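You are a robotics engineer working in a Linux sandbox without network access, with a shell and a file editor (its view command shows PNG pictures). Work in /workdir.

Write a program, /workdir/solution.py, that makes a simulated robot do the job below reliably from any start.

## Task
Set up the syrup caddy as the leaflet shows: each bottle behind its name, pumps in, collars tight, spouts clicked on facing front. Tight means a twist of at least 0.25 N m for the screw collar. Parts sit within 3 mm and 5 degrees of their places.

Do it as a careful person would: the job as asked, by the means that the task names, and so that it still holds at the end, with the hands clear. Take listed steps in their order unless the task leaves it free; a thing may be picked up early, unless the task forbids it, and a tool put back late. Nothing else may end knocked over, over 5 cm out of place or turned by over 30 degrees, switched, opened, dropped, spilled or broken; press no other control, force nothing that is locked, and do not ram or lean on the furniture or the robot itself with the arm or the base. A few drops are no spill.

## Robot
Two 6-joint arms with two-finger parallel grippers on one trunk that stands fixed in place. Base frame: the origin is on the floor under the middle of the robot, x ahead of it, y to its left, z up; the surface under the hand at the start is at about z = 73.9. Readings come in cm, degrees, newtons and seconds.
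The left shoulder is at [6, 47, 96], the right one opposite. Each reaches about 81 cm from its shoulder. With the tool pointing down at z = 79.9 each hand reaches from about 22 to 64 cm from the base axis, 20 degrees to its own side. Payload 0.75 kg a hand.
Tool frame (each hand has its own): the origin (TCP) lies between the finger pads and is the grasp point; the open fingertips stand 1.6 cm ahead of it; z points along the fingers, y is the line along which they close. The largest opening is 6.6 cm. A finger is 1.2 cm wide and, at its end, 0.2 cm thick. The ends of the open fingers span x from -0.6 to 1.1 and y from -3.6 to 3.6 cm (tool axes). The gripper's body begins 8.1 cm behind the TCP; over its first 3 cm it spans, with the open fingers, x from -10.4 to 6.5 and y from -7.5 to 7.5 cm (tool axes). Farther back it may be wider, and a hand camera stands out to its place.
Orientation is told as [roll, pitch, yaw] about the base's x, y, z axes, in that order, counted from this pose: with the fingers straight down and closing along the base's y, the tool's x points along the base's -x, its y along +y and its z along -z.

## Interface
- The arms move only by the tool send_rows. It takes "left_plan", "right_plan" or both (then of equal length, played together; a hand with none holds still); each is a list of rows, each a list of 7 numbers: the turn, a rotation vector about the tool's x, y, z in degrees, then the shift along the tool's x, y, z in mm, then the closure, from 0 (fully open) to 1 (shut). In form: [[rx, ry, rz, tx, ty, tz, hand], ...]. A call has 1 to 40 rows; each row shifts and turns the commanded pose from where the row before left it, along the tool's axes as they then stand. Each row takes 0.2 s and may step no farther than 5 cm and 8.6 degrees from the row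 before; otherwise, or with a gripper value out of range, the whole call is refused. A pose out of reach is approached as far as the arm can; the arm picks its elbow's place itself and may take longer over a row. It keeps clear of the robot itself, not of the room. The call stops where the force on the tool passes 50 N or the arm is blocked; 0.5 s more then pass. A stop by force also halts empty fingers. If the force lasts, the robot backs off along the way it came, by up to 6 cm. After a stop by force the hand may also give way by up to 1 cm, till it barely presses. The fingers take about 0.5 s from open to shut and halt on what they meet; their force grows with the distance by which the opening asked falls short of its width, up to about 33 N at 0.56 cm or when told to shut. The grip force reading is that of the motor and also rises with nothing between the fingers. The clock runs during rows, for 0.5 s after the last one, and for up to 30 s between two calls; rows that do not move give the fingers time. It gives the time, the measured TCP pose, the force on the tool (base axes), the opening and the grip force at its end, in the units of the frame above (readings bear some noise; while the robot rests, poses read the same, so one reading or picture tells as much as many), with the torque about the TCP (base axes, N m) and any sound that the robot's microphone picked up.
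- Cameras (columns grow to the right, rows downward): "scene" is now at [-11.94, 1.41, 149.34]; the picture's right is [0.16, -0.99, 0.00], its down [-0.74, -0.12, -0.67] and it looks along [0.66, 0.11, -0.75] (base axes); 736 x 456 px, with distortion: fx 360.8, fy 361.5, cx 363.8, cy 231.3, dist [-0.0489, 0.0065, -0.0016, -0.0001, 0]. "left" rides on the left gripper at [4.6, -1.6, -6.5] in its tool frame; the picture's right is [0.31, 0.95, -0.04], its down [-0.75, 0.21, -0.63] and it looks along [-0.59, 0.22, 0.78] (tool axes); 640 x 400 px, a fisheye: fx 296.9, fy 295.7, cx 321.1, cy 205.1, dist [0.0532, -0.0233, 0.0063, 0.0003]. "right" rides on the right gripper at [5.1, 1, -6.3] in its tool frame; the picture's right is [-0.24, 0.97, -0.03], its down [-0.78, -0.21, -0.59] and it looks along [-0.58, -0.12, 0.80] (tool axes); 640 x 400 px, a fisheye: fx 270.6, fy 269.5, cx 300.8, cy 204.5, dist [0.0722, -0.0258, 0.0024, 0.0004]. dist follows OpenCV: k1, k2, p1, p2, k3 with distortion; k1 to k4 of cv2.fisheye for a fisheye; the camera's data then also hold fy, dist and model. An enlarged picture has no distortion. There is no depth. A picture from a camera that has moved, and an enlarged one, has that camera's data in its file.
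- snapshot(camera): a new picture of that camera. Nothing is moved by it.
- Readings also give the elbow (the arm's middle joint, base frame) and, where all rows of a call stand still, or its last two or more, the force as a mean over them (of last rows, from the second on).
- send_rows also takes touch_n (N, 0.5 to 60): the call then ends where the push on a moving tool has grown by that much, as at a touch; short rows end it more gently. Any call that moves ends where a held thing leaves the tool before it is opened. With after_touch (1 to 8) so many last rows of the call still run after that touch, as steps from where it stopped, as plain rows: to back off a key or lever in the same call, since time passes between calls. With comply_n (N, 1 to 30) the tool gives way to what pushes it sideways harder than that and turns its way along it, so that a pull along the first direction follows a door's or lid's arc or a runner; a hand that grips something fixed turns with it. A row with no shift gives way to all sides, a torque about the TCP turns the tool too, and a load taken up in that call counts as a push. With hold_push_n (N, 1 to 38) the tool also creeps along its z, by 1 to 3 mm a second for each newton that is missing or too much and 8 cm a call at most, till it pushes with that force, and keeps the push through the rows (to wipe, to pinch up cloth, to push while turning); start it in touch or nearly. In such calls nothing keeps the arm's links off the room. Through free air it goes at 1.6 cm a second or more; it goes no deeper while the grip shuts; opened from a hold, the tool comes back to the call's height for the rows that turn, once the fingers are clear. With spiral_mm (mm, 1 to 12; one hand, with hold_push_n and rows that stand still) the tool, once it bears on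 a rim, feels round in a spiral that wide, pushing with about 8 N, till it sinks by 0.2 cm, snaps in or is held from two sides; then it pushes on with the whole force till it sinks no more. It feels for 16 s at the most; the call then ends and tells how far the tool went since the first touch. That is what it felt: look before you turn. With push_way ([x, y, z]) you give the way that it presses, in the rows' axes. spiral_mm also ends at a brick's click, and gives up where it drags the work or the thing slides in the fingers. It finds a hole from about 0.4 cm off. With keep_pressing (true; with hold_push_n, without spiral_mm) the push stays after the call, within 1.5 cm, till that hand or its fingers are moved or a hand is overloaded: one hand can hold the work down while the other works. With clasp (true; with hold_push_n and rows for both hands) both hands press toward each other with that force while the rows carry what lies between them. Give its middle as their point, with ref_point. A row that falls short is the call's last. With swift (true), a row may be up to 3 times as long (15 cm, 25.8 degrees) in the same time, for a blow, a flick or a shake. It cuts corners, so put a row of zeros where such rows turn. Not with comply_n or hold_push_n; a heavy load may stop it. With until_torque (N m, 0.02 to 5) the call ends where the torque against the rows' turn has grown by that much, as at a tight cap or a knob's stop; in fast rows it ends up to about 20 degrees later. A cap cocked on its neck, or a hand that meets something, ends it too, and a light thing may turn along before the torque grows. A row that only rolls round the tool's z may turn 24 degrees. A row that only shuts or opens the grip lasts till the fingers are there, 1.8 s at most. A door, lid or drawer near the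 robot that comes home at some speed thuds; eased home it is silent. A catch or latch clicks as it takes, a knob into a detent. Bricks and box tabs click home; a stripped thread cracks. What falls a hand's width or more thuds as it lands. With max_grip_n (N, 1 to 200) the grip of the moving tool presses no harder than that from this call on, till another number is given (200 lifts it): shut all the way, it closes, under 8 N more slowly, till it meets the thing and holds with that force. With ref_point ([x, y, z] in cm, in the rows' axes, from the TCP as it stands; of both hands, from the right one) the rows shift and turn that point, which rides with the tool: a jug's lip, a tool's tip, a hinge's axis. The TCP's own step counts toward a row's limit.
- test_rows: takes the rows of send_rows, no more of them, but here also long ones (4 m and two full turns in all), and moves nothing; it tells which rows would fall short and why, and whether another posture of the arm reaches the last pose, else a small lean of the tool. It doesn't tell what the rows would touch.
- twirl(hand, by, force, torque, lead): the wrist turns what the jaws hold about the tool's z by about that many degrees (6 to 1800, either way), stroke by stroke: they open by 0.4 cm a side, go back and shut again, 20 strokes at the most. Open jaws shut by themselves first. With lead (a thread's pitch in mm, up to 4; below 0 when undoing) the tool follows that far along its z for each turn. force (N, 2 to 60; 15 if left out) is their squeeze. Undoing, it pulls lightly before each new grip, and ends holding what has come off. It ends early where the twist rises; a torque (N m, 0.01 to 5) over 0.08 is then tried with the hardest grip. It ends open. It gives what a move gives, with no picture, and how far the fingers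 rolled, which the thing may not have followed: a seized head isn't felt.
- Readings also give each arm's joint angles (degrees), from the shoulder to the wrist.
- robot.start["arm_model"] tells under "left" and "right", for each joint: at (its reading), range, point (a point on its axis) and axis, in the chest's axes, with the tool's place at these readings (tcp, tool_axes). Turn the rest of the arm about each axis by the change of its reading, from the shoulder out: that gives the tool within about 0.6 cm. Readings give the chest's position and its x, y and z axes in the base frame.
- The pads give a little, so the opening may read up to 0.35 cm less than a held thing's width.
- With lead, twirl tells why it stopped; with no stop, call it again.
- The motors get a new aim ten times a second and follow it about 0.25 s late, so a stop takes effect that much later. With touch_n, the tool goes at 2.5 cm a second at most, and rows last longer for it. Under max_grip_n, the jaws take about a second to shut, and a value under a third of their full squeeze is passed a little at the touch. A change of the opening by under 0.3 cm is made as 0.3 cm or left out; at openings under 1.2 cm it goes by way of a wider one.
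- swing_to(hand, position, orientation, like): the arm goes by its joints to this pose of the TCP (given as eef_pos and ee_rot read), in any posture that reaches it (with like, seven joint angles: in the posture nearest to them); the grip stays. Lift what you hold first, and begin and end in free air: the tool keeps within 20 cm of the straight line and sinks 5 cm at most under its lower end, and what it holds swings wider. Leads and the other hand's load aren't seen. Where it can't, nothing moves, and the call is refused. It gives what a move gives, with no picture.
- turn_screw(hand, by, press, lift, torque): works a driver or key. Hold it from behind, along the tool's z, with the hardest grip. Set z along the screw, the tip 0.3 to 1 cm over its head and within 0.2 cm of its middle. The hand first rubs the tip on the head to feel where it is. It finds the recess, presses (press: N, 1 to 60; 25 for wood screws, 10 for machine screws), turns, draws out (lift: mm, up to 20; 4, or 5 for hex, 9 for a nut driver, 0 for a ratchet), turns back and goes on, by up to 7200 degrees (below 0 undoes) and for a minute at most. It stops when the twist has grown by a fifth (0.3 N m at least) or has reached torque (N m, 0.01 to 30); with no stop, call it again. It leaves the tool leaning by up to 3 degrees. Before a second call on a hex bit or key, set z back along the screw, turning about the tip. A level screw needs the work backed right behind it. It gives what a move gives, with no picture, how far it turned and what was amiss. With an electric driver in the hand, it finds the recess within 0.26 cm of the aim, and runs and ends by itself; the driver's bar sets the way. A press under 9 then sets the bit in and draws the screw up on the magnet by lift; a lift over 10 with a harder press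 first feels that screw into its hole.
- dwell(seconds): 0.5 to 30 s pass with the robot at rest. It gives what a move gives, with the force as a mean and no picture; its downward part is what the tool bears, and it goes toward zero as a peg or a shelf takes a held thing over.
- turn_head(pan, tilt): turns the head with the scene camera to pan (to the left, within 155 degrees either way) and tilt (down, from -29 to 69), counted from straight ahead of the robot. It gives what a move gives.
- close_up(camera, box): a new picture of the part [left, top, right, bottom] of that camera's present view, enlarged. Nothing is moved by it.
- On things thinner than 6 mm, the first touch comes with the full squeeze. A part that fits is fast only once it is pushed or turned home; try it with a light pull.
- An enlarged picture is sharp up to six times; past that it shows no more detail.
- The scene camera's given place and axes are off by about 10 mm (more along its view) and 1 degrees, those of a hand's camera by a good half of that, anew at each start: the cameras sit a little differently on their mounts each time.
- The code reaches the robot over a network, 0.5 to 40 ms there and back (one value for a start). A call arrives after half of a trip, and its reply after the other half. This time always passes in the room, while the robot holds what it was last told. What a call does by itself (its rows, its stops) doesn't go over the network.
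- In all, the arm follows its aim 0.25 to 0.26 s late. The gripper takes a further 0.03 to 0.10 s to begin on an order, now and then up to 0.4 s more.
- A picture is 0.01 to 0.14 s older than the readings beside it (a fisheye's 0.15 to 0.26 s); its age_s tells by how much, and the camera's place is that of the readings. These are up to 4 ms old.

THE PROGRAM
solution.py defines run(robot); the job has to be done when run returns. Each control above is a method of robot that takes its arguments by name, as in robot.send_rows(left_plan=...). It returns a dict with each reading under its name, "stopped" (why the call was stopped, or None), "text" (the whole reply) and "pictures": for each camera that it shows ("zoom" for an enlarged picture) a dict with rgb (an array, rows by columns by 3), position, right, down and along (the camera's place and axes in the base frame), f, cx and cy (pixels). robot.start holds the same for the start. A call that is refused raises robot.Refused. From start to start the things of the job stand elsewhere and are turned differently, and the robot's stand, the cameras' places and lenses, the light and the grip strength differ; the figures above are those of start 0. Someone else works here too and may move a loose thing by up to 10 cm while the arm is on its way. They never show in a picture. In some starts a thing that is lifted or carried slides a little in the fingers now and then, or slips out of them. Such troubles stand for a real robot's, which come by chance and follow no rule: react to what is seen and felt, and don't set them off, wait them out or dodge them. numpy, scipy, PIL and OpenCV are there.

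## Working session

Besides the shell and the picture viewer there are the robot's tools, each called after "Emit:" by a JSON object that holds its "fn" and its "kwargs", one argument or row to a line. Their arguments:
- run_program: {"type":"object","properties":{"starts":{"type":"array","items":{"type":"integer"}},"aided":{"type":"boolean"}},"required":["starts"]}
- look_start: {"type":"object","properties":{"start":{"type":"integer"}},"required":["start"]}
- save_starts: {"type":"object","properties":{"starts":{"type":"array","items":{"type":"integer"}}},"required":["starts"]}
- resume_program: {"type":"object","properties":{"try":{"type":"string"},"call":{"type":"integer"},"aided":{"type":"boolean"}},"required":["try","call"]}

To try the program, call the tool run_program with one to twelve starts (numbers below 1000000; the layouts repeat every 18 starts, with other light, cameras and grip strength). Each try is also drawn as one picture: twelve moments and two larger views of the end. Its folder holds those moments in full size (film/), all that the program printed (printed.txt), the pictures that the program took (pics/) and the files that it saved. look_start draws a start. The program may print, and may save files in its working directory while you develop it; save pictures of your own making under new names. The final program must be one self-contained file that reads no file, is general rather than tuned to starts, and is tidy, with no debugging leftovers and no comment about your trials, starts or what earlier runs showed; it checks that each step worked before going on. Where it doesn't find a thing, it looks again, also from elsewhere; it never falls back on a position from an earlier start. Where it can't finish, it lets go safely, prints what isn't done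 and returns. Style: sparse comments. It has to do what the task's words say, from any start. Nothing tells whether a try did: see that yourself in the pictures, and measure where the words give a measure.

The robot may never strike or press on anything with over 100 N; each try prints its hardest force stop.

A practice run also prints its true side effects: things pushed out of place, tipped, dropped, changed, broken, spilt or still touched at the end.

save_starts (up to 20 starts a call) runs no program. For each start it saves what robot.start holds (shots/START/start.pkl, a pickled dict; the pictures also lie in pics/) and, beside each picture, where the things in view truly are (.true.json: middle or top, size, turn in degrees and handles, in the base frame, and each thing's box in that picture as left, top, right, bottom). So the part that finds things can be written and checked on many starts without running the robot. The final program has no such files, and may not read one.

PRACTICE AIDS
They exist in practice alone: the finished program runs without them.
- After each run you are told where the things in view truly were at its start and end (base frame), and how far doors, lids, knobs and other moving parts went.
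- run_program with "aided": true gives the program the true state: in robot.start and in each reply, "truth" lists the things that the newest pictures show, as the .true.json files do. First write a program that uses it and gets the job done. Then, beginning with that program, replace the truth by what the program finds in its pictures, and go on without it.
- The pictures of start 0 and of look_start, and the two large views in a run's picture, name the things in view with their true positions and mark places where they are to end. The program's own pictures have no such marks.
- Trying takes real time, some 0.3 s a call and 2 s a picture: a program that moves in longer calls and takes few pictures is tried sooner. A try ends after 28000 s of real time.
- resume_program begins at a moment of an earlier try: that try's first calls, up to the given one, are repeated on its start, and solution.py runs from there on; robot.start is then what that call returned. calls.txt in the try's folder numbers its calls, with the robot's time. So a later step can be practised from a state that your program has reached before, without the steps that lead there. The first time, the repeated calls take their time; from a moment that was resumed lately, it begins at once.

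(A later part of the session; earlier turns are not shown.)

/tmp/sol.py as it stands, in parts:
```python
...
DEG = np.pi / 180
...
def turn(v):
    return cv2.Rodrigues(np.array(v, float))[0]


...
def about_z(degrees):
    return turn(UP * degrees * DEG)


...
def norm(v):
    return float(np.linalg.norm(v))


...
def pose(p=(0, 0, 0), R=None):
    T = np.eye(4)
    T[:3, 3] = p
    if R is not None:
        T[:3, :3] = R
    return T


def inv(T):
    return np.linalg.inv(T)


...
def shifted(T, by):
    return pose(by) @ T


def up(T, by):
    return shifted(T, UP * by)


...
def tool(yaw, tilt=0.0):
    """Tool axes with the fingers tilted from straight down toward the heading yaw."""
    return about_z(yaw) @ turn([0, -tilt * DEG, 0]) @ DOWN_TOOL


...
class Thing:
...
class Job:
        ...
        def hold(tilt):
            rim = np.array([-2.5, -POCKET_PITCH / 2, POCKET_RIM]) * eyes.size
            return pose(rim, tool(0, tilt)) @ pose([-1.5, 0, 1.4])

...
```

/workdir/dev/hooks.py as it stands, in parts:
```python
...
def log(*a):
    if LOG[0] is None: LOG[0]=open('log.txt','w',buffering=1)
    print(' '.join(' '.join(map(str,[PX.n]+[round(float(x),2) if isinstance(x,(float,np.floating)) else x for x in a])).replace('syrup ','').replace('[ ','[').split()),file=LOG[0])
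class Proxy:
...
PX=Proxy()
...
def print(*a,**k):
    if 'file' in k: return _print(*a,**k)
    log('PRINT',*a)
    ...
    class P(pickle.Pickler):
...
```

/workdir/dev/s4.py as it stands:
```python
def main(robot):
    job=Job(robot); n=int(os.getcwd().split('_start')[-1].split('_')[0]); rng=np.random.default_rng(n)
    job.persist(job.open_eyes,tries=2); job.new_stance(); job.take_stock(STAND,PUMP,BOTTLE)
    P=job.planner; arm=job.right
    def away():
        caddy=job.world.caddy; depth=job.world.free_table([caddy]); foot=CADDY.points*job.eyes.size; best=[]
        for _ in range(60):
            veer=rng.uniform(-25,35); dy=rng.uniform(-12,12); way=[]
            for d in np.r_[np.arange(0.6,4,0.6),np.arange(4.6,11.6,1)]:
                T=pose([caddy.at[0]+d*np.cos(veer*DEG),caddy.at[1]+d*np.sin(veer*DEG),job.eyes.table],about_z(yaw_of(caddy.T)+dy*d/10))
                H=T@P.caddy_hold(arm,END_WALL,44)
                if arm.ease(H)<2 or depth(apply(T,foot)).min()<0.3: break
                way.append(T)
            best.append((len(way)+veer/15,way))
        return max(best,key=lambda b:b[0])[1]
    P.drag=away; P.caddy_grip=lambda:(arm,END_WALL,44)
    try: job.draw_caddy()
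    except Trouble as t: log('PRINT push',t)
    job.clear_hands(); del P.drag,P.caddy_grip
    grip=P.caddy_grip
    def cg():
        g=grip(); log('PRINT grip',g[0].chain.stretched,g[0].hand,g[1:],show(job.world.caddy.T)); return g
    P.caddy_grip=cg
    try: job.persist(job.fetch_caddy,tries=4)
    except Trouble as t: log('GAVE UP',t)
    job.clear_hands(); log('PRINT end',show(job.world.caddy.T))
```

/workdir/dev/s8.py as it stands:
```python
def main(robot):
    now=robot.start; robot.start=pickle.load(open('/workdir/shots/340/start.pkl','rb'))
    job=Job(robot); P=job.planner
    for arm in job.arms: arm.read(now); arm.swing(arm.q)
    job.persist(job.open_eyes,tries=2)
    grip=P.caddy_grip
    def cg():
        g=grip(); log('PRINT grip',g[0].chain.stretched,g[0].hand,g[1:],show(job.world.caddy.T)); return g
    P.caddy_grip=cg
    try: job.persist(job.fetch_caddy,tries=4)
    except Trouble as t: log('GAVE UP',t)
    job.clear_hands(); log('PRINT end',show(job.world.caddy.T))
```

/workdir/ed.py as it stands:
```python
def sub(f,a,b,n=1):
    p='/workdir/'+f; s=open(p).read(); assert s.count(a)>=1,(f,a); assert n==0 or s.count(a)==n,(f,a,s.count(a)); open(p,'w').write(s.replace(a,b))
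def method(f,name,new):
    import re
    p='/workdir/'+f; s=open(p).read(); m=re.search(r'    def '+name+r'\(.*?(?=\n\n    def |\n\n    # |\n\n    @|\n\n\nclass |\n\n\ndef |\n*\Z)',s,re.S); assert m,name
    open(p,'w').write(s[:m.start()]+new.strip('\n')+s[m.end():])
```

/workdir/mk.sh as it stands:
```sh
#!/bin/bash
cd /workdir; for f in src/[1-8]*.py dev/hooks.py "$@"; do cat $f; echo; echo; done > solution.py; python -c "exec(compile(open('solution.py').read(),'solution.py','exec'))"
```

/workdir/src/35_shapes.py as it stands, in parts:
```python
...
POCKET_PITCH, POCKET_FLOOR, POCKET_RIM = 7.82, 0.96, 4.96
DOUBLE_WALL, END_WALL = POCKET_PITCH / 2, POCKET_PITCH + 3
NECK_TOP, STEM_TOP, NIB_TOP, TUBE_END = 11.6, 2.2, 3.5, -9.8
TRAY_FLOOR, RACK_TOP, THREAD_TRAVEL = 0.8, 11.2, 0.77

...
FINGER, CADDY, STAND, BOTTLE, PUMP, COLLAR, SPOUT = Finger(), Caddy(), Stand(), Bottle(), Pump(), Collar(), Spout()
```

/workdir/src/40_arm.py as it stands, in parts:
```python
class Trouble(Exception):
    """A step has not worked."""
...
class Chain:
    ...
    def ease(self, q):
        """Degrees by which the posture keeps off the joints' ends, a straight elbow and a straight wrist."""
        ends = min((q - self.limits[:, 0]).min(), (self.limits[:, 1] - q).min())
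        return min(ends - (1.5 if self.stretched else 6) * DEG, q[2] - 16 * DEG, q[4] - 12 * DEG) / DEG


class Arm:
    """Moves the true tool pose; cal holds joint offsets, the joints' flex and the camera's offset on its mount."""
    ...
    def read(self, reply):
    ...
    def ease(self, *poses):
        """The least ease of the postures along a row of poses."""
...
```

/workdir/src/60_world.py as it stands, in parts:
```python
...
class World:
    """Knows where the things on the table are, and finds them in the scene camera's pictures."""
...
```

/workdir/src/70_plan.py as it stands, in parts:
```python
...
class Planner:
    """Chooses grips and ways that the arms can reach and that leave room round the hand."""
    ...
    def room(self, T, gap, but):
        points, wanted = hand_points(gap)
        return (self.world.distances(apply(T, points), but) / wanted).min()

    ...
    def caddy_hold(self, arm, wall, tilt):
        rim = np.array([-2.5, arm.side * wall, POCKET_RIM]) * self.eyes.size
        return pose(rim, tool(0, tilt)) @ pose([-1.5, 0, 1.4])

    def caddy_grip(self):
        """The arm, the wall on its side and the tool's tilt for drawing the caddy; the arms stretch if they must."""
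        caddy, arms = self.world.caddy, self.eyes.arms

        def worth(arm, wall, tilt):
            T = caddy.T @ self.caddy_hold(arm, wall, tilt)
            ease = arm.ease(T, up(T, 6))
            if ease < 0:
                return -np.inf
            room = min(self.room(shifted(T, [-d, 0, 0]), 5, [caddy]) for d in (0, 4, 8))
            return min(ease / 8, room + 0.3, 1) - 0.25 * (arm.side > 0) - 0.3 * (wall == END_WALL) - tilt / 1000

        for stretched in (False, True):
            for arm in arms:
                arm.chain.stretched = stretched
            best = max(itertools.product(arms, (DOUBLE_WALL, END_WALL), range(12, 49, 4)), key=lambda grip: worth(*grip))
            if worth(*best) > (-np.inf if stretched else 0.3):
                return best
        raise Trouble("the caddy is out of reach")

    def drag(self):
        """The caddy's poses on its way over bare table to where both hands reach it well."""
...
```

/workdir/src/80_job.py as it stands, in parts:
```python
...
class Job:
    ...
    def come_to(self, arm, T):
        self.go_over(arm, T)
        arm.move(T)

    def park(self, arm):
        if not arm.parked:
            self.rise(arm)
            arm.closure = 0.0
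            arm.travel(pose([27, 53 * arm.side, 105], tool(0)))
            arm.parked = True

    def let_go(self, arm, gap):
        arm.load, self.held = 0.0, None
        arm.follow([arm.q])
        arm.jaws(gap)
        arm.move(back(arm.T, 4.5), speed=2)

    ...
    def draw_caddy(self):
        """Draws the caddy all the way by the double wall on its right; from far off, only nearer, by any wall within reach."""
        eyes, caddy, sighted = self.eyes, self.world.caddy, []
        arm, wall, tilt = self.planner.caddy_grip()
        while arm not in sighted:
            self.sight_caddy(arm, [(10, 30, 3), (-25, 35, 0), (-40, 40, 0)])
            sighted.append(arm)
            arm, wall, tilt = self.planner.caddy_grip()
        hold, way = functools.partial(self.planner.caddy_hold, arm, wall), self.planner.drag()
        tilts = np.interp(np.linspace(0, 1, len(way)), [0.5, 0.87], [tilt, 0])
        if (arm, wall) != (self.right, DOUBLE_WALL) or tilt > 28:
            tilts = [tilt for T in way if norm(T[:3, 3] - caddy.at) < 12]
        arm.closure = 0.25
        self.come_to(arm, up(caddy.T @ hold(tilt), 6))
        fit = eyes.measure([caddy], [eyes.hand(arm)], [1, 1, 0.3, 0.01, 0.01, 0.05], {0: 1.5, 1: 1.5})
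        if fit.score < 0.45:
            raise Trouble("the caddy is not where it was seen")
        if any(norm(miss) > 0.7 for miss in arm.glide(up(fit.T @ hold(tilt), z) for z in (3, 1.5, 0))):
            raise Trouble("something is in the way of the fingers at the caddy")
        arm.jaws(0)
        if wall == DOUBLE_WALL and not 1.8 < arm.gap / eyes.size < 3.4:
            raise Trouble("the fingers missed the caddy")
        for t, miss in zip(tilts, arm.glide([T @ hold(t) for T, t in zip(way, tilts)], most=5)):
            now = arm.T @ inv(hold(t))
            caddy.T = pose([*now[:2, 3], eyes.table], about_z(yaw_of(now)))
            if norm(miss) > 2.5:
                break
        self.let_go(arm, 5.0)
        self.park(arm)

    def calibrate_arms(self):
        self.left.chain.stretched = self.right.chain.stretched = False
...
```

Emit:
{"fn": "resume_program", "kwargs": {
  "try": "051_start340",
  "call": 37,
  "aided": true
}}

```text
start 340: the program ran to its end; ended at 290 s after 139 calls; force stops 0; side effects: none; picture: runs/055_start340/film.png
truly, at the start (base frame, cm): syrup caddy middle [59.7, -6.2, 76.8], turned -80.0 degrees; palm sugar syrup bottle middle [51.4, 16.4, 80.9], turned 68.0 degrees; syrup pump middle [65.7, -27.6, 82.4], turned -99.0 degrees; melon syrup bottle middle [55.5, 29.5, 80.9], turned 110.0 degrees; syrup pump middle [64.9, -33.5, 82.4], turned -32.0 degrees; rose syrup bottle middle [52.6, 22.4, 80.9], turned 159.0 degrees; syrup pump middle [64.0, -39.5, 82.4], turned -166.0 degrees; screw collar middle [60.7, -26.4, 76.0], turned -118.0 degrees; pump spout middle [53.2, -25.7, 76.4], turned -102.0 degrees; screw collar middle [59.7, -32.1, 76.0], turned -4.0 degrees; pump spout middle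 [51.8, -30.6, 76.4], turned 7.0 degrees; screw collar middle [56.3, -38.5, 76.0], turned -158.0 degrees; pump spout middle [51.5, -38.6, 76.4], turned -153.0 degrees; bottle board middle [52.6, 22.4, 74.9], turned -112.0 degrees; pump stand middle [58.3, -32.6, 79.9], turned -98.0 degrees
truly, at the end (base frame, cm): syrup caddy middle [68.7, -6.4, 76.8], turned -80.0 degrees; palm sugar syrup bottle middle [51.4, 16.4, 80.9], turned 68.0 degrees; syrup pump middle [66.8, -27.2, 82.4], turned -101.0 degrees; melon syrup bottle middle [55.5, 29.5, 80.9], turned 110.0 degrees; syrup pump middle [65.8, -33.2, 82.4], turned -34.0 degrees; rose syrup bottle middle [52.6, 22.4, 80.9], turned 159.0 degrees; syrup pump middle [64.8, -39.1, 82.4], turned -167.0 degrees; screw collar middle [61.7, -26.0, 76.0], turned -119.0 degrees; pump spout middle [54.3, -25.1, 76.4], turned -103.0 degrees; screw collar middle [60.6, -31.6, 76.0], turned -5.0 degrees; pump spout middle [52.7, -30.0, 76.4], turned 6.0 degrees; screw collar middle [57.0, -38.0, 76.0], turned -159.0 degrees; pump spout middle [52.2, -38.0, 76.4], turned -154.0 degrees; napkin middle [48.6, 47.4, 76.2], its own corners [[48.9, 45.6, 74.4], [53.6, 38.6, 75.4], [51.4, 36.8, 74.4], [37.2, 54.9, 74.4]], 31% lying open
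```

```bash
cd /workdir && cut -c1-190 runs/055_start340/log.txt | grep "PRINT\|glide\|draw_caddy\|GAVE\|stand\|jaws" | head -60; grep -n "def hand_points" -B1 -A22 src/*.py | cut -d- -f3- | cut -c1-170; grep -n "def distances" -A14 src/60_world.py; grep -n "class Stand" -A22 src/35_shapes.py
```

```text
9 jaws 4.6 4.59 0.0s
11 jaws 4.6 4.59 0.0s
17 confirm stand True [58.86 -32.86 73.83] yaw -8.1 lean 0.1 17 0.1s
17 scan stand 1 of 1 rests 1 pic 16 0.7s
25 PRINT grip False right (3.91, 36) [60.15 -6.44 73.87] yaw 9.6 lean 0.0
40 PRINT grip False right (3.91, 36) [60.27 -6.67 74.28] yaw 9.5 lean 0.0
45 see draw_caddy caddy 1 [45] sc 0.20 seen 0.26 x [-1.01 -0.57 -0.03] [0. 0. 0.3] [59.26 -7.23 74.24] yaw 9.7 lean 0.0 | true [68.7 -6.4 74.3] yaw 10 tilt 0 0.1s
45 PRINT fetch_caddy: the caddy is not where it was seen
54 PRINT grip True right (10.82, 44) [69.23 -6.79 74.29] yaw 9.7 lean 0.0
69 PRINT grip True right (10.82, 48) [68.92 -6.79 74.67] yaw 9.6 lean 0.0
74 see draw_caddy caddy 1 [74] sc 0.66 seen 0.15 x [-0.02 -0.03 0.01] [0.1 0. 0.1] [68.89 -6.82 74.68] yaw 9.7 lean 0.1 | true [68.7 -6.4 74.3] yaw 10 tilt 0 0.1s
76 glide [[7 4 22] [34 10 93]]
76 PRINT fetch_caddy: something is in the way of the fingers at the caddy
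82 PRINT grip True right (10.82, 44) [68.89 -6.79 74.67] yaw 9.6 lean 0.0
97 PRINT grip True right (10.82, 40) [69.07 -6.88 74.52] yaw 9.6 lean 0.0
102 see draw_caddy caddy 1 [102] sc 0.70 seen 0.20 x [-0.12 -0.02 0.03] [0. 0. 0.2] [68.95 -6.89 74.55] yaw 9.8 lean 0.1 | true [68.7 -6.4 74.3] yaw 10 tilt 0 0.1s
105 glide [[-1 -11 -5] [15 -1 38] [63 24 200]]
105 PRINT fetch_caddy: something is in the way of the fingers at the caddy
111 refresh 7 lost [('stand', array([59.74, -32.81, 73.92]))] 0.3s
113 confirm stand True [58.81 -32.61 74.76] yaw -9.5 lean 1.3 113 0.1s
113 scan stand 1 of 1 rests 1 pic 112 0.6s
113 PRINT grip True right (10.82, 40) [69.1 -6.88 74.52] yaw 9.6 lean 0.0
128 PRINT grip True right (10.82, 40) [69.03 -6.81 74.54] yaw 9.6 lean 0.0
133 see draw_caddy caddy 1 [133] sc 0.69 seen 0.19 x [-0.12 -0.02 -0.03] [0. 0. 0.2] [68.91 -6.82 74.51] yaw 9.8 lean 0.0 | true [68.7 -6.4 74.3] yaw 10 tilt 0 0.1s
136 glide [[0 -3 -5] [13 3 36] [56 21 188]]
136 PRINT fetch_caddy: something is in the way of the fingers at the caddy
139 GAVE UP something is in the way of the fingers at the caddy
139 PRINT end [69.03 -6.81 74.54] yaw 9.6 lean 0.0
@functools.lru_cache(maxsize=None)
src/60_world.py:2:def hand_points(gap):
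    """Points that fill the gripper, in the tool's frame, and the room that each of them should have."""
    layers = [(1.6, -0.1, 0.9, 0, 0.25), (0.8, -0.4, 1.0, 0.1, 0.6), (0, -0.7, 1.2, 0.15, 0.9),
              (-1.1, -1.1, 1.4, 0.25, 1.4), (-2.3, -2.1, 1.8, 0.4, 3.3), (-4, -2.1, 1.9, 0.5, 3.5), (-6, -2.8, 1.9, 0.7, 3.5)]
    finger = np.vstack([lattice([x0, gap / 2 + y0, z], [x1, gap / 2 + y1, z], 1.2) for z, x0, x1, y0, y1 in layers])
    points = np.vstack([finger, finger * [1, -1, 1], lattice([-2.5, -7.5, -11], [2, 7.5, -8.1], 2.3),
                        lattice([4, -3, -9], [6.7, 3, -5.2], 2), lattice([-10.8, -2.6, -12], [-4.5, 2.6, -8.1], 2.2),
                        hoops((4.5, -14), (4.5, -18), (5, -23))])
    return points, np.clip(0.3 + 0.18 * (1.6 - points[:, 2]), 0.3, 1.8)


class World:
    """Knows where the things on the table are, and finds them in the scene camera's pictures."""

    def __init__(self, eyes):
        self.eyes, self.things, self.last_seen = eyes, [], {}
        self.caddy = self.stand = None

    def core(self, thing):
        return apply(thing.T, thing.shape.core * self.eyes.size)

    def bulk(self, thing):
        return apply(thing.T, thing.shape.points * self.eyes.size)
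44:    def distances(self, points, but=()):
45-        """How far each point lies from the nearest thing or the table."""
46-        size = self.eyes.size
47-        least = points[:, 2] - self.eyes.table
48-        for thing in self.things:
49-            local = apply(inv(thing.T), points) / size
50-            near = np.abs(local).max(1) < np.abs(thing.shape.points).max() + 4
51-            if thing not in but and near.any():
52-                found = [solid.distance(local[near]) * size for solid in thing.shape.solids]
53-                least[near] = np.min(found + [least[near]], 0)
54-        return least
55-
56-    def is_free(self, T, shape, but=()):
57-        """Whether no other part is known where the core of this one would be."""
58-        return self.distances(self.core(Thing(shape, T))[None], [self.caddy, self.stand, *but])[0] > 0.3
81:class Stand(Shape):
82-    name, tone, core, reach = "stand", ANY, UP * 0.8, 7
83-    upright = resting(0, yaws=range(-45, 46, 15))
84-    points = lattice([-10, -11, 0], [10, 11, 0], 22)
85-    solids = ([box([-10, -11, 0], [10, 11, TRAY_FLOOR - 0.1]), box([5, -9.5, 8.85], [8.2, 9.5, RACK_TOP - 0.15])]
86-              + [box([5.7, y - 1, 0], [7.5, y + 1, 9]) for y in (-8, 8)])
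87-    rows = np.vstack([level_frame(-10, 10, -11, 11, z, (20, 20)) for z in (0, 1.1)]
88-                     + [level_frame(5, 8.2, -9.5, 9.5, z, (4, 20)) for z in (8.85, RACK_TOP)]
89-                     + [line([x, y, 1], [x, y, 8.85], 6) for x in (5.7, 7.5) for y in (-9, -7, 7, 9)])
90-
91-
92-class Bottle(Part):
93-    name, tone, core, reach = "bottle", LIGHT, UP * 10.75, 2
94-    width, opening, slant, most_slant, seat, rise, weight = 2.35, 4.5, 25, 45, 0.0, 4.4, 0.3
95-    turns = range(0, 360, 90)
96-    upright, fallen, tumbled = resting(0, yaws=range(0, 90, 15)), [resting(90)], any_way(105, range(0, 90, 18))
97-    solids = [Hull([[i * x, j * y, z] for i in (-1, 1) for j in (-1, 1) for x, y in ((2.5, 2.15), (2.15, 2.5))
98-                    for z in (0.2, 8.9)]), Drum(1.2, 8, NECK_TOP)]
99-    points = np.vstack([lattice([-2.45, -2.45, 0], [2.45, 2.45, 9], 2), hoops((1.35, NECK_TOP))])
100-
101-    def edges(self, eye):
102-        rows = [rim(1.35, NECK_TOP, 1, eye, 24, LIGHT), ring(0.85, NECK_TOP, 24, DARK),
103-                rod([0, 0, 10.4], [0, 0, 11.3], 1.33, eye, 3, LIGHT, 0.5), ring(1.25, 10.03, 24, LIGHT, 0.7, 1, eye)]
```

```bash
cd /workdir && cat > t.py <<'E'
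from ed import *
sub('src/35_shapes.py','''DOUBLE_WALL, END_WALL = POCKET_PITCH / 2, POCKET_PITCH + 3
''','''DOUBLE_WALL, END_WALL = POCKET_PITCH / 2, POCKET_PITCH + 3
WALL_OPENING = {DOUBLE_WALL: 5.0, END_WALL: 2.0}
''')
sub('src/70_plan.py','self.room(shifted(T, [-d, 0, 0]), 5, [caddy])','self.room(shifted(T, [-d, 0, 0]), WALL_OPENING[wall], [caddy])')
sub('src/70_plan.py','itertools.product(arms, (DOUBLE_WALL, END_WALL),','itertools.product(arms, WALL_OPENING,')
sub('src/80_job.py','        arm.closure = 0.25\n','        arm.closure = 1 - WALL_OPENING[wall] / 6.6\n')
sub('src/80_job.py','''        self.let_go(arm, 5.0)
        self.park(arm)

    def calibrate_arms''','''        self.let_go(arm, WALL_OPENING[wall])
        self.park(arm)

    def calibrate_arms''')
E
python t.py && ./mk.sh dev/s8.py; grep -n "def jaws" -A8 src/40_arm.py; grep -n "closure = " src/80_job.py
```

```text
290:    def jaws(self, gap):
291-        self.closure = float(np.clip(1 - gap / 6.6, 0, 1))
292-        self.send([], rest=1)
37:            arm.closure = 0.0
102:            arm.closure = 0.0
200:        arm.closure = 1 - WALL_OPENING[wall] / 6.6
311:        arm.closure = 0.0 if self.planner.room(near, 6.6, [part]) > 1 else 1 - shape.opening / 6.6
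315:        arm.closure = 1 - shape.opening / 6.6
494:        arm.closure = 0.0
519:        arm.closure = 1 - (part.shape.opening + 0.4) / 6.6
611:            arm.closure = 0.0
```

Emit:
{"fn": "resume_program", "kwargs": {
  "try": "051_start340",
  "call": 37,
  "aided": true
}}

```text
start 340: the program ran to its end; ended at 289 s after 137 calls; force stops 0; side effects: none; picture: runs/056_start340/film.png
truly, at the start (base frame, cm): syrup caddy middle [59.7, -6.2, 76.8], turned -80.0 degrees; palm sugar syrup bottle middle [51.4, 16.4, 80.9], turned 68.0 degrees; syrup pump middle [65.7, -27.6, 82.4], turned -99.0 degrees; melon syrup bottle middle [55.5, 29.5, 80.9], turned 110.0 degrees; syrup pump middle [64.9, -33.5, 82.4], turned -32.0 degrees; rose syrup bottle middle [52.6, 22.4, 80.9], turned 159.0 degrees; syrup pump middle [64.0, -39.5, 82.4], turned -166.0 degrees; screw collar middle [60.7, -26.4, 76.0], turned -118.0 degrees; pump spout middle [53.2, -25.7, 76.4], turned -102.0 degrees; screw collar middle [59.7, -32.1, 76.0], turned -4.0 degrees; pump spout middle [51.8, -30.6, 76.4], turned 7.0 degrees; screw collar middle [56.3, -38.5, 76.0], turned -158.0 degrees; pump spout middle [51.5, -38.6, 76.4], turned -153.0 degrees; bottle board middle [52.6, 22.4, 74.9], turned -112.0 degrees; pump stand middle [58.3, -32.6, 79.9], turned -98.0 degrees
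truly, at the end (base frame, cm): syrup caddy middle [68.7, -6.4, 76.8], turned -80.0 degrees; palm sugar syrup bottle middle [51.4, 16.4, 80.9], turned 68.0 degrees; syrup pump middle [66.9, -27.3, 82.4], turned -101.0 degrees; melon syrup bottle middle [55.5, 29.5, 80.9], turned 110.0 degrees; syrup pump middle [65.9, -33.2, 82.4], turned -34.0 degrees; rose syrup bottle middle [52.6, 22.4, 80.9], turned 159.0 degrees; syrup pump middle [64.9, -39.1, 82.4], turned -167.0 degrees; screw collar middle [61.9, -26.0, 76.0], turned -119.0 degrees; pump spout middle [54.4, -25.1, 76.4], turned -103.0 degrees; screw collar middle [60.7, -31.7, 76.0], turned -5.0 degrees; pump spout middle [52.9, -30.1, 76.4], turned 6.0 degrees; screw collar middle [57.1, -38.0, 76.0], turned -159.0 degrees; pump spout middle [52.4, -38.0, 76.4], turned -154.0 degrees; napkin middle [48.6, 47.4, 76.2], its own corners [[48.9, 45.6, 74.4], [53.6, 38.6, 75.4], [51.4, 36.8, 74.4], [37.2, 54.9, 74.4]], 31% lying open
```

```bash
cd /workdir && cut -c1-190 runs/056_start340/log.txt | grep "PRINT\|glide\|GAVE" | tail -16; cat >> dev/s8.py <<'E'
_glide=Arm.glide
def glide(self,*a,**k):
    for miss in _glide(self,*a,**k):
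        if norm(miss)>0.7:
            r=PX.close_up(camera='scene',box=[300,90,520,226]); cv2.imwrite(f'stuck{PX.n}.png',r['pictures']['zoom']['rgb'][...,::-1]); log('PRINT stuck',self.q/DEG,self.aim/DEG,self.force,self.moment)
        yield miss
Arm.glide=glide
E
sed -i 's/job.fetch_caddy,tries=4/job.fetch_caddy,tries=2/' dev/s8.py; ./mk.sh dev/s8.py
```

```text
40 PRINT grip False right (3.91, 36) [60.23 -6.64 74.21] yaw 9.4 lean 0.0
45 PRINT fetch_caddy: the caddy is not where it was seen
54 PRINT grip True right (10.82, 44) [69.21 -6.78 74.23] yaw 9.6 lean 0.0
69 PRINT grip True right (10.82, 44) [69.04 -6.7 74.26] yaw 9.4 lean 0.0
76 glide [[-6 0 -4] [30 29 75]]
76 PRINT fetch_caddy: something is in the way of the fingers at the caddy
82 PRINT grip True right (10.82, 44) [69.05 -6.69 74.26] yaw 9.4 lean 0.0
97 PRINT grip True right (10.82, 44) [69. -6.75 74.4 ] yaw 9.5 lean 0.0
105 glide [[6 13 0] [8 15 65] [65 37 213]]
105 PRINT fetch_caddy: something is in the way of the fingers at the caddy
111 PRINT grip True right (10.82, 44) [69. -6.72 74.4 ] yaw 9.5 lean 0.0
126 PRINT grip True right (10.82, 44) [69.09 -6.76 74.33] yaw 9.5 lean 0.0
134 glide [[-1 1 -1] [17 10 61] [60 24 203]]
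134 PRINT fetch_caddy: something is in the way of the fingers at the caddy
137 GAVE UP something is in the way of the fingers at the caddy
137 PRINT end [69.09 -6.76 74.33] yaw 9.5 lean 0.0
```

Emit:
{"fn": "resume_program", "kwargs": {
  "try": "051_start340",
  "call": 37,
  "aided": true
}}

```text
start 340: the program ran to its end; ended at 158 s after 74 calls; force stops 0; side effects: none; picture: runs/057_start340/film.png
truly, at the start (base frame, cm): syrup caddy middle [59.7, -6.2, 76.8], turned -80.0 degrees; palm sugar syrup bottle middle [51.4, 16.4, 80.9], turned 68.0 degrees; syrup pump middle [65.7, -27.6, 82.4], turned -99.0 degrees; melon syrup bottle middle [55.5, 29.5, 80.9], turned 110.0 degrees; syrup pump middle [64.9, -33.5, 82.4], turned -32.0 degrees; rose syrup bottle middle [52.6, 22.4, 80.9], turned 159.0 degrees; syrup pump middle [64.0, -39.5, 82.4], turned -166.0 degrees; screw collar middle [60.7, -26.4, 76.0], turned -118.0 degrees; pump spout middle [53.2, -25.7, 76.4], turned -102.0 degrees; screw collar middle [59.7, -32.1, 76.0], turned -4.0 degrees; pump spout middle [51.8, -30.6, 76.4], turned 7.0 degrees; screw collar middle [56.3, -38.5, 76.0], turned -158.0 degrees; pump spout middle [51.5, -38.6, 76.4], turned -153.0 degrees; bottle board middle [52.6, 22.4, 74.9], turned -112.0 degrees; pump stand middle [58.3, -32.6, 79.9], turned -98.0 degrees
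truly, at the end (base frame, cm): syrup caddy middle [68.7, -6.4, 76.8], turned -80.0 degrees; palm sugar syrup bottle middle [51.4, 16.4, 80.9], turned 68.0 degrees; syrup pump middle [65.7, -27.6, 82.4], turned -99.0 degrees; melon syrup bottle middle [55.5, 29.5, 80.9], turned 110.0 degrees; syrup pump middle [64.9, -33.5, 82.4], turned -32.0 degrees; rose syrup bottle middle [52.6, 22.4, 80.9], turned 159.0 degrees; syrup pump middle [64.0, -39.5, 82.4], turned -166.0 degrees; screw collar middle [60.7, -26.4, 76.0], turned -118.0 degrees; pump spout middle [53.2, -25.7, 76.4], turned -102.0 degrees; screw collar middle [59.7, -32.1, 76.0], turned -4.0 degrees; pump spout middle [51.8, -30.6, 76.4], turned 7.0 degrees; screw collar middle [56.3, -38.5, 76.0], turned -158.0 degrees; pump spout middle [51.5, -38.6, 76.4], turned -153.0 degrees; pump stand middle [58.3, -32.6, 79.9], turned -98.0 degrees; napkin middle [48.6, 47.4, 76.2], its own corners [[48.9, 45.6, 74.4], [53.6, 38.6, 75.4], [51.4, 36.8, 74.4], [37.2, 54.9, 74.4]], 31% lying open; leaflet middle [82.9, 24.9, 87.6], turned -87.0 degrees
```

```bash
cd /workdir; tail -12 runs/057_start340/log.txt | cut -c1-260; ls runs/057_start340
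```

```text
74 glide []
74 glide []
74 glide []
74 glide []
74 glide []
74 glide []
74 glide []
74 glide []
74 glide []
74 glide []
74 Traceback (most recent call last): File "solution.py", line 2353, in glide for m in _glide(s,poses,**k): out.append((m*100).round().astype(int).tolist()); yield m ~~~~~~^^^^^^^^^^^^^ RecursionError: maximum recursion depth exceeded During handling of the ab
74 END real 103.97 cpu 17.04
bench.pkl
calls.txt
film
film.png
fits.pkl
log.txt
pics
printed.txt
solution.py
```

```bash
cd /workdir && sed -i 's/_glide/_glide8/g' dev/s8.py && ./mk.sh dev/s8.py
```

```text
(no output)
```

Emit:
{"fn": "resume_program", "kwargs": {
  "try": "051_start340",
  "call": 37,
  "aided": true
}}

```text
start 340: the program ran to its end; ended at 174 s after 80 calls; force stops 0; side effects: none; picture: runs/058_start340/film.png
truly, at the start (base frame, cm): syrup caddy middle [59.7, -6.2, 76.8], turned -80.0 degrees; palm sugar syrup bottle middle [51.4, 16.4, 80.9], turned 68.0 degrees; syrup pump middle [65.7, -27.6, 82.4], turned -99.0 degrees; melon syrup bottle middle [55.5, 29.5, 80.9], turned 110.0 degrees; syrup pump middle [64.9, -33.5, 82.4], turned -32.0 degrees; rose syrup bottle middle [52.6, 22.4, 80.9], turned 159.0 degrees; syrup pump middle [64.0, -39.5, 82.4], turned -166.0 degrees; screw collar middle [60.7, -26.4, 76.0], turned -118.0 degrees; pump spout middle [53.2, -25.7, 76.4], turned -102.0 degrees; screw collar middle [59.7, -32.1, 76.0], turned -4.0 degrees; pump spout middle [51.8, -30.6, 76.4], turned 7.0 degrees; screw collar middle [56.3, -38.5, 76.0], turned -158.0 degrees; pump spout middle [51.5, -38.6, 76.4], turned -153.0 degrees; bottle board middle [52.6, 22.4, 74.9], turned -112.0 degrees; pump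 stand middle [58.3, -32.6, 79.9], turned -98.0 degrees
truly, at the end (base frame, cm): syrup caddy middle [68.7, -6.4, 76.8], turned -80.0 degrees; palm sugar syrup bottle middle [51.4, 16.4, 80.9], turned 68.0 degrees; syrup pump middle [65.9, -27.5, 82.4], turned -100.0 degrees; melon syrup bottle middle [55.5, 29.5, 80.9], turned 110.0 degrees; syrup pump middle [65.0, -33.5, 82.4], turned -33.0 degrees; rose syrup bottle middle [52.6, 22.4, 80.9], turned 159.0 degrees; syrup pump middle [64.1, -39.5, 82.4], turned -166.0 degrees; screw collar middle [60.9, -26.4, 76.0], turned -118.0 degrees; pump spout middle [53.4, -25.6, 76.4], turned -102.0 degrees; screw collar middle [59.8, -32.0, 76.0], turned -5.0 degrees; pump spout middle [51.9, -30.5, 76.4], turned 6.0 degrees; screw collar middle [56.4, -38.4, 76.0], turned -158.0 degrees; pump spout middle [51.6, -38.5, 76.4], turned -153.0 degrees; napkin middle [48.6, 47.4, 76.2], its own corners [[48.9, 45.6, 74.4], [53.6, 38.6, 75.4], [51.4, 36.8, 74.4], [37.2, 54.9, 74.4]], 31% lying open
```

```bash
cd /workdir; grep "PRINT\|glide" runs/058_start340/log.txt | cut -c1-260 | tail -6; cp runs/058_start340/stuck*.png pics/stuck.png
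```

```text
54 PRINT grip True right (10.82, 44) [69.26 -6.74 74.28] yaw 9.7 lean 0.0
69 PRINT grip True right (10.82, 44) [69.13 -6.76 74.39] yaw 9.5 lean 0.0
77 PRINT stuck [27.63 61.33 47.03 -22.85 31.84 34.88] [27.47 60.64 46.59 -23. 31.77 35.58] [-4.3 -2.5 4.2] [-0.24 0.15 -0.09]
77 glide [[0 14 10] [21 16 68]]
77 PRINT fetch_caddy: something is in the way of the fingers at the caddy
80 PRINT end [69.13 -6.76 74.39] yaw 9.5 lean 0.0
```

View /workdir/pics/stuck.png

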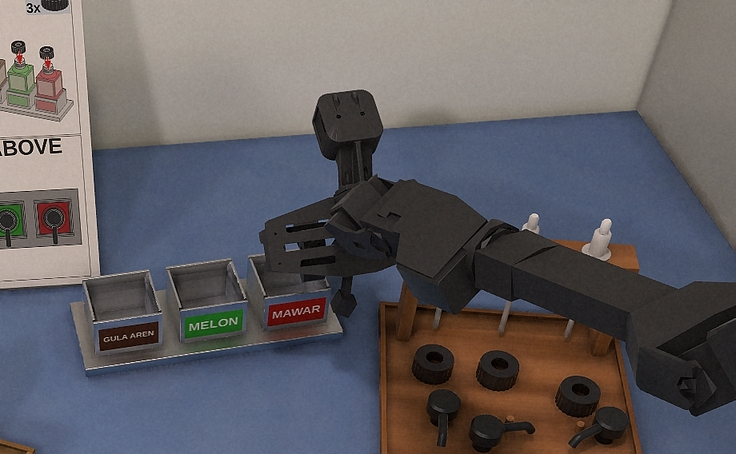

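```bash
cd /workdir && cat > t.py <<'E'
import pickle,glob,types
src="\n\n".join(open(f).read() for f in sorted(glob.glob('src/[1-8]*.py')))
exec(src)
class R: pass
r=R(); r.start=pickle.load(open('shots/340/start.pkl','rb'))
arm=Arm(r,'right'); arm.chain.stretched=True
eyes=types.SimpleNamespace(size=1.0,table=74.3)
W=World(eyes); P=Planner(W)
W.things=[Thing(STAND,pose([58.7,-32.9,74.3],about_z(-8)))]+[Thing(PUMP,pose([x+.4,y-.3,74.3+RACK_TOP])) for x,y in((65.7,-27.6),(64.9,-33.5),(64,-39.5))]
C=pose([69.1,-6.76,74.3],about_z(9.5))
for wall in (END_WALL,DOUBLE_WALL):
  for tilt in (36,40,44,48):
    for roll in (-20,0,20):
        out=[]
        for skew in (-16,-8,0,8,16):
            T=C@P.caddy_hold(arm,wall,tilt)@pose(R=turn([skew*DEG,0,0])@about_z(roll))
            out.append(f'{arm.ease(T,up(T,6)):5.1f}/{min(P.room(up(shifted(T,[-d,0,0]),z),WALL_OPENING[wall],[]) for d,z in ((0,0),(0,2),(0,4),(4,0),(8,0))):5.2f}')
        print(wall,tilt,roll,*out)
E
python t.py
```

```text
10.82 36 -20   2.8/-0.43   2.0/-0.22  -1.0/ 0.27  -1.0/ 0.79  -1.0/ 1.16
10.82 36 0   2.8/-0.51   2.0/-0.39  -1.0/-0.36  -1.0/ 0.14  -1.0/ 0.61
10.82 36 20   2.8/-0.56   2.0/-0.29  -1.0/-0.15  -1.0/ 0.33  -1.0/ 0.78
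10.82 40 -20   5.4/-0.26   4.9/-0.28   2.7/ 0.19  -1.0/ 0.67  -1.0/ 1.02
10.82 40 0   5.4/-0.49   4.9/-0.28   2.7/-0.17  -1.0/ 0.36  -1.0/ 0.84
10.82 40 20   5.4/-0.53   4.9/-0.24   2.7/-0.07  -1.0/ 0.36  -1.0/ 0.72
10.82 44 -20   7.3/-0.34   6.9/-0.34   5.1/ 0.12   1.4/ 0.54  -1.0/ 0.86
10.82 44 0   7.3/-0.50   6.9/-0.33   5.1/-0.03   1.4/ 0.36  -1.0/ 0.67
10.82 44 20   7.3/-0.40   6.9/-0.42   5.1/-0.21   1.4/ 0.20  -1.0/ 0.53
10.82 48 -20   2.9/-0.48   4.7/-0.40   6.7/ 0.01   3.4/ 0.38  -1.0/ 0.69
10.82 48 0   2.9/-0.53   4.6/-0.52   6.7/-0.17   3.5/ 0.19  -1.0/ 0.48
10.82 48 20   2.9/-0.46   4.6/-0.42   6.7/-0.36   3.5/ 0.06  -1.0/ 0.62
3.91 36 -20  -1.0/ 1.46  -1.0/ 1.96  -1.0/ 2.51  -1.0/ 2.96  -1.0/ 2.84
3.91 36 0  -1.0/ 1.23  -1.0/ 1.77  -1.0/ 2.43  -1.0/ 3.02  -1.0/ 2.72
3.91 36 20  -1.0/ 1.27  -1.0/ 1.81  -1.0/ 2.44  -1.0/ 2.97  -1.0/ 2.96
3.91 40 -20  -1.0/ 1.40  -1.0/ 1.93  -1.0/ 2.55  -1.0/ 2.65  -1.0/ 2.53
3.91 40 0  -1.0/ 1.16  -1.0/ 1.70  -1.0/ 2.35  -1.0/ 2.74  -1.0/ 2.45
3.91 40 20  -1.0/ 1.20  -1.0/ 1.72  -1.0/ 2.36  -1.0/ 2.72  -1.0/ 2.68
3.91 44 -20   1.3/ 1.32  -1.0/ 1.84  -1.0/ 2.39  -1.0/ 2.34  -1.0/ 2.23
3.91 44 0   1.3/ 1.11  -1.0/ 1.63  -1.0/ 2.27  -1.0/ 2.46  -1.0/ 2.19
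3.91 44 20   1.3/ 1.13  -1.0/ 1.64  -1.0/ 2.27  -1.0/ 2.41  -1.0/ 2.37
3.91 48 -20   3.3/ 1.24   1.8/ 1.75  -1.0/ 2.08  -1.0/ 2.03  -1.0/ 1.93
3.91 48 0   3.3/ 1.05   1.8/ 1.76  -1.0/ 2.38  -1.0/ 2.18  -1.0/ 1.94
3.91 48 20   3.3/ 1.06   1.8/ 1.56  -1.0/ 2.08  -1.0/ 2.09  -1.0/ 2.06
```

```bash
cd /workdir && cat > t.py <<'E'
from ed import *
method('src/70_plan.py','caddy_hold','''    def caddy_hold(self, arm, wall, tilt, yaw):
        rim = np.array([-2.5, arm.side * wall, POCKET_RIM]) * self.eyes.size
        return pose(rim + tool(0, tilt) @ [-1.5, 0, 1.4], tool(yaw, tilt))
''')
method('src/70_plan.py','caddy_grip','''    def caddy_grip(self):
        """The arm, the wall on its side and the tool's tilt and yaw for drawing the caddy; the arms stretch if they must."""
        caddy, arms = self.world.caddy, self.eyes.arms

        def worth(grip):
            arm, wall, tilt, yaw = grip
            T = caddy.T @ self.caddy_hold(*grip)
            ease = arm.ease(T, up(T, 6))
            if ease < 0:
                return -np.inf
            room = min(self.room(shifted(T, [-d, 0, 0]), WALL_OPENING[wall], [caddy]) for d in (0, 4, 8))
            return min(ease / 8, room + 0.3, 1) - 0.25 * (arm.side > 0) - 0.3 * (wall == END_WALL) - (tilt + 3 * abs(yaw)) / 1000

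        for stretched, yaws, least in ((False, [0], 0.3), (True, [0, -15, 15], -0.2)):
            for arm in arms:
                arm.chain.stretched = stretched
            best = max(itertools.product(arms, WALL_OPENING, range(12, 49, 4), yaws), key=worth)
            if worth(best) > least:
                return best
        raise Trouble("the caddy is out of reach")
''')
sub('src/80_job.py','''        arm, wall, tilt = self.planner.caddy_grip()
        while''','''        arm, wall, tilt, yaw = self.planner.caddy_grip()
        while''')
sub('src/80_job.py','''            arm, wall, tilt = self.planner.caddy_grip()
''','''            arm, wall, tilt, yaw = self.planner.caddy_grip()
''')
sub('src/80_job.py','''        hold, way = functools.partial(self.planner.caddy_hold, arm, wall), self.planner.drag()
''','''        way = self.planner.drag()
''')
sub('src/80_job.py','''        arm.closure = 1 - WALL_OPENING[wall] / 6.6
        self.come_to(arm, up(caddy.T @ hold(tilt), 6))
''','''        grips = [self.planner.caddy_hold(arm, wall, *angles) for angles in zip(tilts, np.linspace(yaw, 0, len(tilts)))]
        arm.closure = 1 - WALL_OPENING[wall] / 6.6
        self.come_to(arm, up(caddy.T @ grips[0], 6))
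''')
sub('src/80_job.py','up(fit.T @ hold(tilt), z)','up(fit.T @ grips[0], z)')
sub('src/80_job.py','''        for t, miss in zip(tilts, arm.glide([T @ hold(t) for T, t in zip(way, tilts)], most=5)):
            now = arm.T @ inv(hold(t))
''','''        for grip, miss in zip(grips, arm.glide([T @ grip for T, grip in zip(way, grips)], most=5)):
            now = arm.T @ inv(grip)
''')
E
python t.py && sed -i 's/job.fetch_caddy,tries=2/job.fetch_caddy,tries=4/' dev/s8.py && ./mk.sh dev/s8.py; sed -n '/def caddy_hold/,/def drag/p' src/70_plan.py | head -12; sed -n '/def draw_caddy/,/def calibrate_arms/p' src/80_job.py
```

```text
    def caddy_hold(self, arm, wall, tilt, yaw):
        rim = np.array([-2.5, arm.side * wall, POCKET_RIM]) * self.eyes.size
        return pose(rim + tool(0, tilt) @ [-1.5, 0, 1.4], tool(yaw, tilt))

    def caddy_grip(self):
        """The arm, the wall on its side and the tool's tilt and yaw for drawing the caddy; the arms stretch if they must."""
        caddy, arms = self.world.caddy, self.eyes.arms

        def worth(grip):
            arm, wall, tilt, yaw = grip
            T = caddy.T @ self.caddy_hold(*grip)
            ease = arm.ease(T, up(T, 6))
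    def draw_caddy(self):
        """Draws the caddy all the way by the double wall on its right; from far off, only nearer, by any wall within reach."""
        eyes, caddy, sighted = self.eyes, self.world.caddy, []
        arm, wall, tilt, yaw = self.planner.caddy_grip()
        while arm not in sighted:
            self.sight_caddy(arm, [(10, 30, 3), (-25, 35, 0), (-40, 40, 0)])
            sighted.append(arm)
            arm, wall, tilt, yaw = self.planner.caddy_grip()
        way = self.planner.drag()
        tilts = np.interp(np.linspace(0, 1, len(way)), [0.5, 0.87], [tilt, 0])
        if (arm, wall) != (self.right, DOUBLE_WALL) or tilt > 28:
            tilts = [tilt for T in way if norm(T[:3, 3] - caddy.at) < 12]
        grips = [self.planner.caddy_hold(arm, wall, *angles) for angles in zip(tilts, np.linspace(yaw, 0, len(tilts)))]
        arm.closure = 1 - WALL_OPENING[wall] / 6.6
        self.come_to(arm, up(caddy.T @ grips[0], 6))
        fit = eyes.measure([caddy], [eyes.hand(arm)], [1, 1, 0.3, 0.01, 0.01, 0.05], {0: 1.5, 1: 1.5})
        if fit.score < 0.45:
            raise Trouble("the caddy is not where it was seen")
        if any(norm(miss) > 0.7 for miss in arm.glide(up(fit.T @ grips[0], z) for z in (3, 1.5, 0))):
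            raise Trouble("something is in the way of the fingers at the caddy")
        arm.jaws(0)
        if wall == DOUBLE_WALL and not 1.8 < arm.gap / eyes.size < 3.4:
            raise Trouble("the fingers missed the caddy")
        for grip, miss in zip(grips, arm.glide([T @ grip for T, grip in zip(way, grips)], most=5)):
            now = arm.T @ inv(grip)
            caddy.T = pose([*now[:2, 3], eyes.table], about_z(yaw_of(now)))
            if norm(miss) > 2.5:
                break
        self.let_go(arm, WALL_OPENING[wall])
        self.park(arm)

    def calibrate_arms(self):
```

Emit:
{"fn": "resume_program", "kwargs": {
  "try": "051_start340",
  "call": 37,
  "aided": true
}}

```text
start 340: the program ran to its end; ended at 358 s after 187 calls; force stops 0; side effects: none; picture: runs/059_start340/film.png
truly, at the start (base frame, cm): syrup caddy middle [59.7, -6.2, 76.8], turned -80.0 degrees; palm sugar syrup bottle middle [51.4, 16.4, 80.9], turned 68.0 degrees; syrup pump middle [65.7, -27.6, 82.4], turned -99.0 degrees; melon syrup bottle middle [55.5, 29.5, 80.9], turned 110.0 degrees; syrup pump middle [64.9, -33.5, 82.4], turned -32.0 degrees; rose syrup bottle middle [52.6, 22.4, 80.9], turned 159.0 degrees; syrup pump middle [64.0, -39.5, 82.4], turned -166.0 degrees; screw collar middle [60.7, -26.4, 76.0], turned -118.0 degrees; pump spout middle [53.2, -25.7, 76.4], turned -102.0 degrees; screw collar middle [59.7, -32.1, 76.0], turned -4.0 degrees; pump spout middle [51.8, -30.6, 76.4], turned 7.0 degrees; screw collar middle [56.3, -38.5, 76.0], turned -158.0 degrees; pump spout middle [51.5, -38.6, 76.4], turned -153.0 degrees; bottle board middle [52.6, 22.4, 74.9], turned -112.0 degrees; pump stand middle [58.3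, -32.6, 79.9], turned -98.0 degrees
truly, at the end (base frame, cm): syrup caddy middle [30.3, -7.7, 76.8], turned -90.0 degrees; palm sugar syrup bottle middle [51.4, 16.4, 80.9], turned 68.0 degrees; syrup pump middle [65.7, -27.6, 82.4], turned -99.0 degrees; melon syrup bottle middle [55.5, 29.5, 80.9], turned 110.0 degrees; syrup pump middle [64.9, -33.5, 82.4], turned -32.0 degrees; rose syrup bottle middle [52.6, 22.4, 80.9], turned 159.0 degrees; syrup pump middle [64.0, -39.5, 82.4], turned -166.0 degrees; screw collar middle [60.7, -26.4, 76.0], turned -118.0 degrees; pump spout middle [53.2, -25.7, 76.4], turned -102.0 degrees; screw collar middle [59.7, -32.1, 76.0], turned -4.0 degrees; pump spout middle [51.8, -30.6, 76.4], turned 7.0 degrees; screw collar middle [56.3, -38.5, 76.0], turned -158.0 degrees; pump spout middle [51.5, -38.6, 76.4], turned -153.0 degrees; napkin middle [48.6, 47.4, 76.2], its own corners [[48.9, 45.6, 74.4], [53.6, 38.6, 75.4], [51.4, 36.8, 74.4], [37.2, 54.9, 74.4]], 31% lying open
```

```bash
cd /workdir && grep "PRINT\|jaws" runs/059_start340/log.txt | cut -c1-160 | tail -18; sed -i 's/caddy_hold(arm,END_WALL,44)/caddy_hold(arm,END_WALL,44,0)/; s/lambda:(arm,END_WALL,44)/lambda:(arm,END_WALL,44,0)/; s/P=job.planner; arm=job.right/P=job.planner; arm=job.right; arm.chain.stretched=True/' dev/s4.py && ./mk.sh dev/s4.py
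```

```text
69 PRINT grip True right (3.91, 48, 15) [69.07 -6.74 74.42] yaw 9.5 lean 0.0
78 jaws 0 2.97 0.0s
80 PRINT stuck [30.66 64.42 45.97 -12.26 22.42 18.34] [31.15 62.79 45.54 -12.05 22.81 18.01] [6.8 4.4 -1.7] [-0.08 -0.08 -0.09]
82 PRINT stuck [31.24 63.02 48.39 -16.89 22.83 23.9 ] [32.27 61.79 48.06 -17.28 23.06 24.56] [3.8 1.3 1.3] [0.04 -0.06 0.06]
84 PRINT stuck [31.98 62.12 50.41 -23.48 22.39 31.98] [33.57 61.06 50.38 -23.22 22.64 32.23] [6.9 1.1 2.1] [0.04 -0.11 0.07]
86 PRINT stuck [32.73 61.04 52.54 -28.53 22.68 38.62] [34.91 60.29 52.66 -28.12 22.98 38.85] [5.5 -0.7 4.7] [-0.28 -0.45 -0.48]
88 PRINT stuck [33.65 60. 54.61 -33.9 23.16 45.63] [36.31 59.71 54.63 -32.89 23.35 45.26] [5.2 -1.4 6.7] [0.06 0.03 0.1 ]
90 PRINT stuck [34.41 59.17 56.37 -37.88 23.37 51.1 ] [37.62 59.35 56.21 -36.87 23.95 50.79] [7.7 0.6 7.2] [-0.04 0.06 -0.01]
96 jaws 5.0 4.98 0.0s
101 PRINT grip False right (3.91, 32, 0) [58.38 -5.54 74.42] yaw 5.0 lean 0.0
116 PRINT grip False right (3.91, 32, 0) [58.35 -5.49 74.51] yaw 5.1 lean 0.0
125 jaws 0 2.57 0.0s
137 jaws 5.0 4.98 0.0s
142 PRINT grip False right (3.91, 12, 0) [47.18 -6.54 74.5 ] yaw 4.5 lean 0.0
157 PRINT grip False right (3.91, 12, 0) [47.13 -6.48 74.52] yaw 4.4 lean 0.0
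166 jaws 0 2.57 0.0s
182 jaws 5.0 4.98 0.0s
187 PRINT end [30.61 -7.94 74.5 ] yaw 0.1 lean 0.0
```

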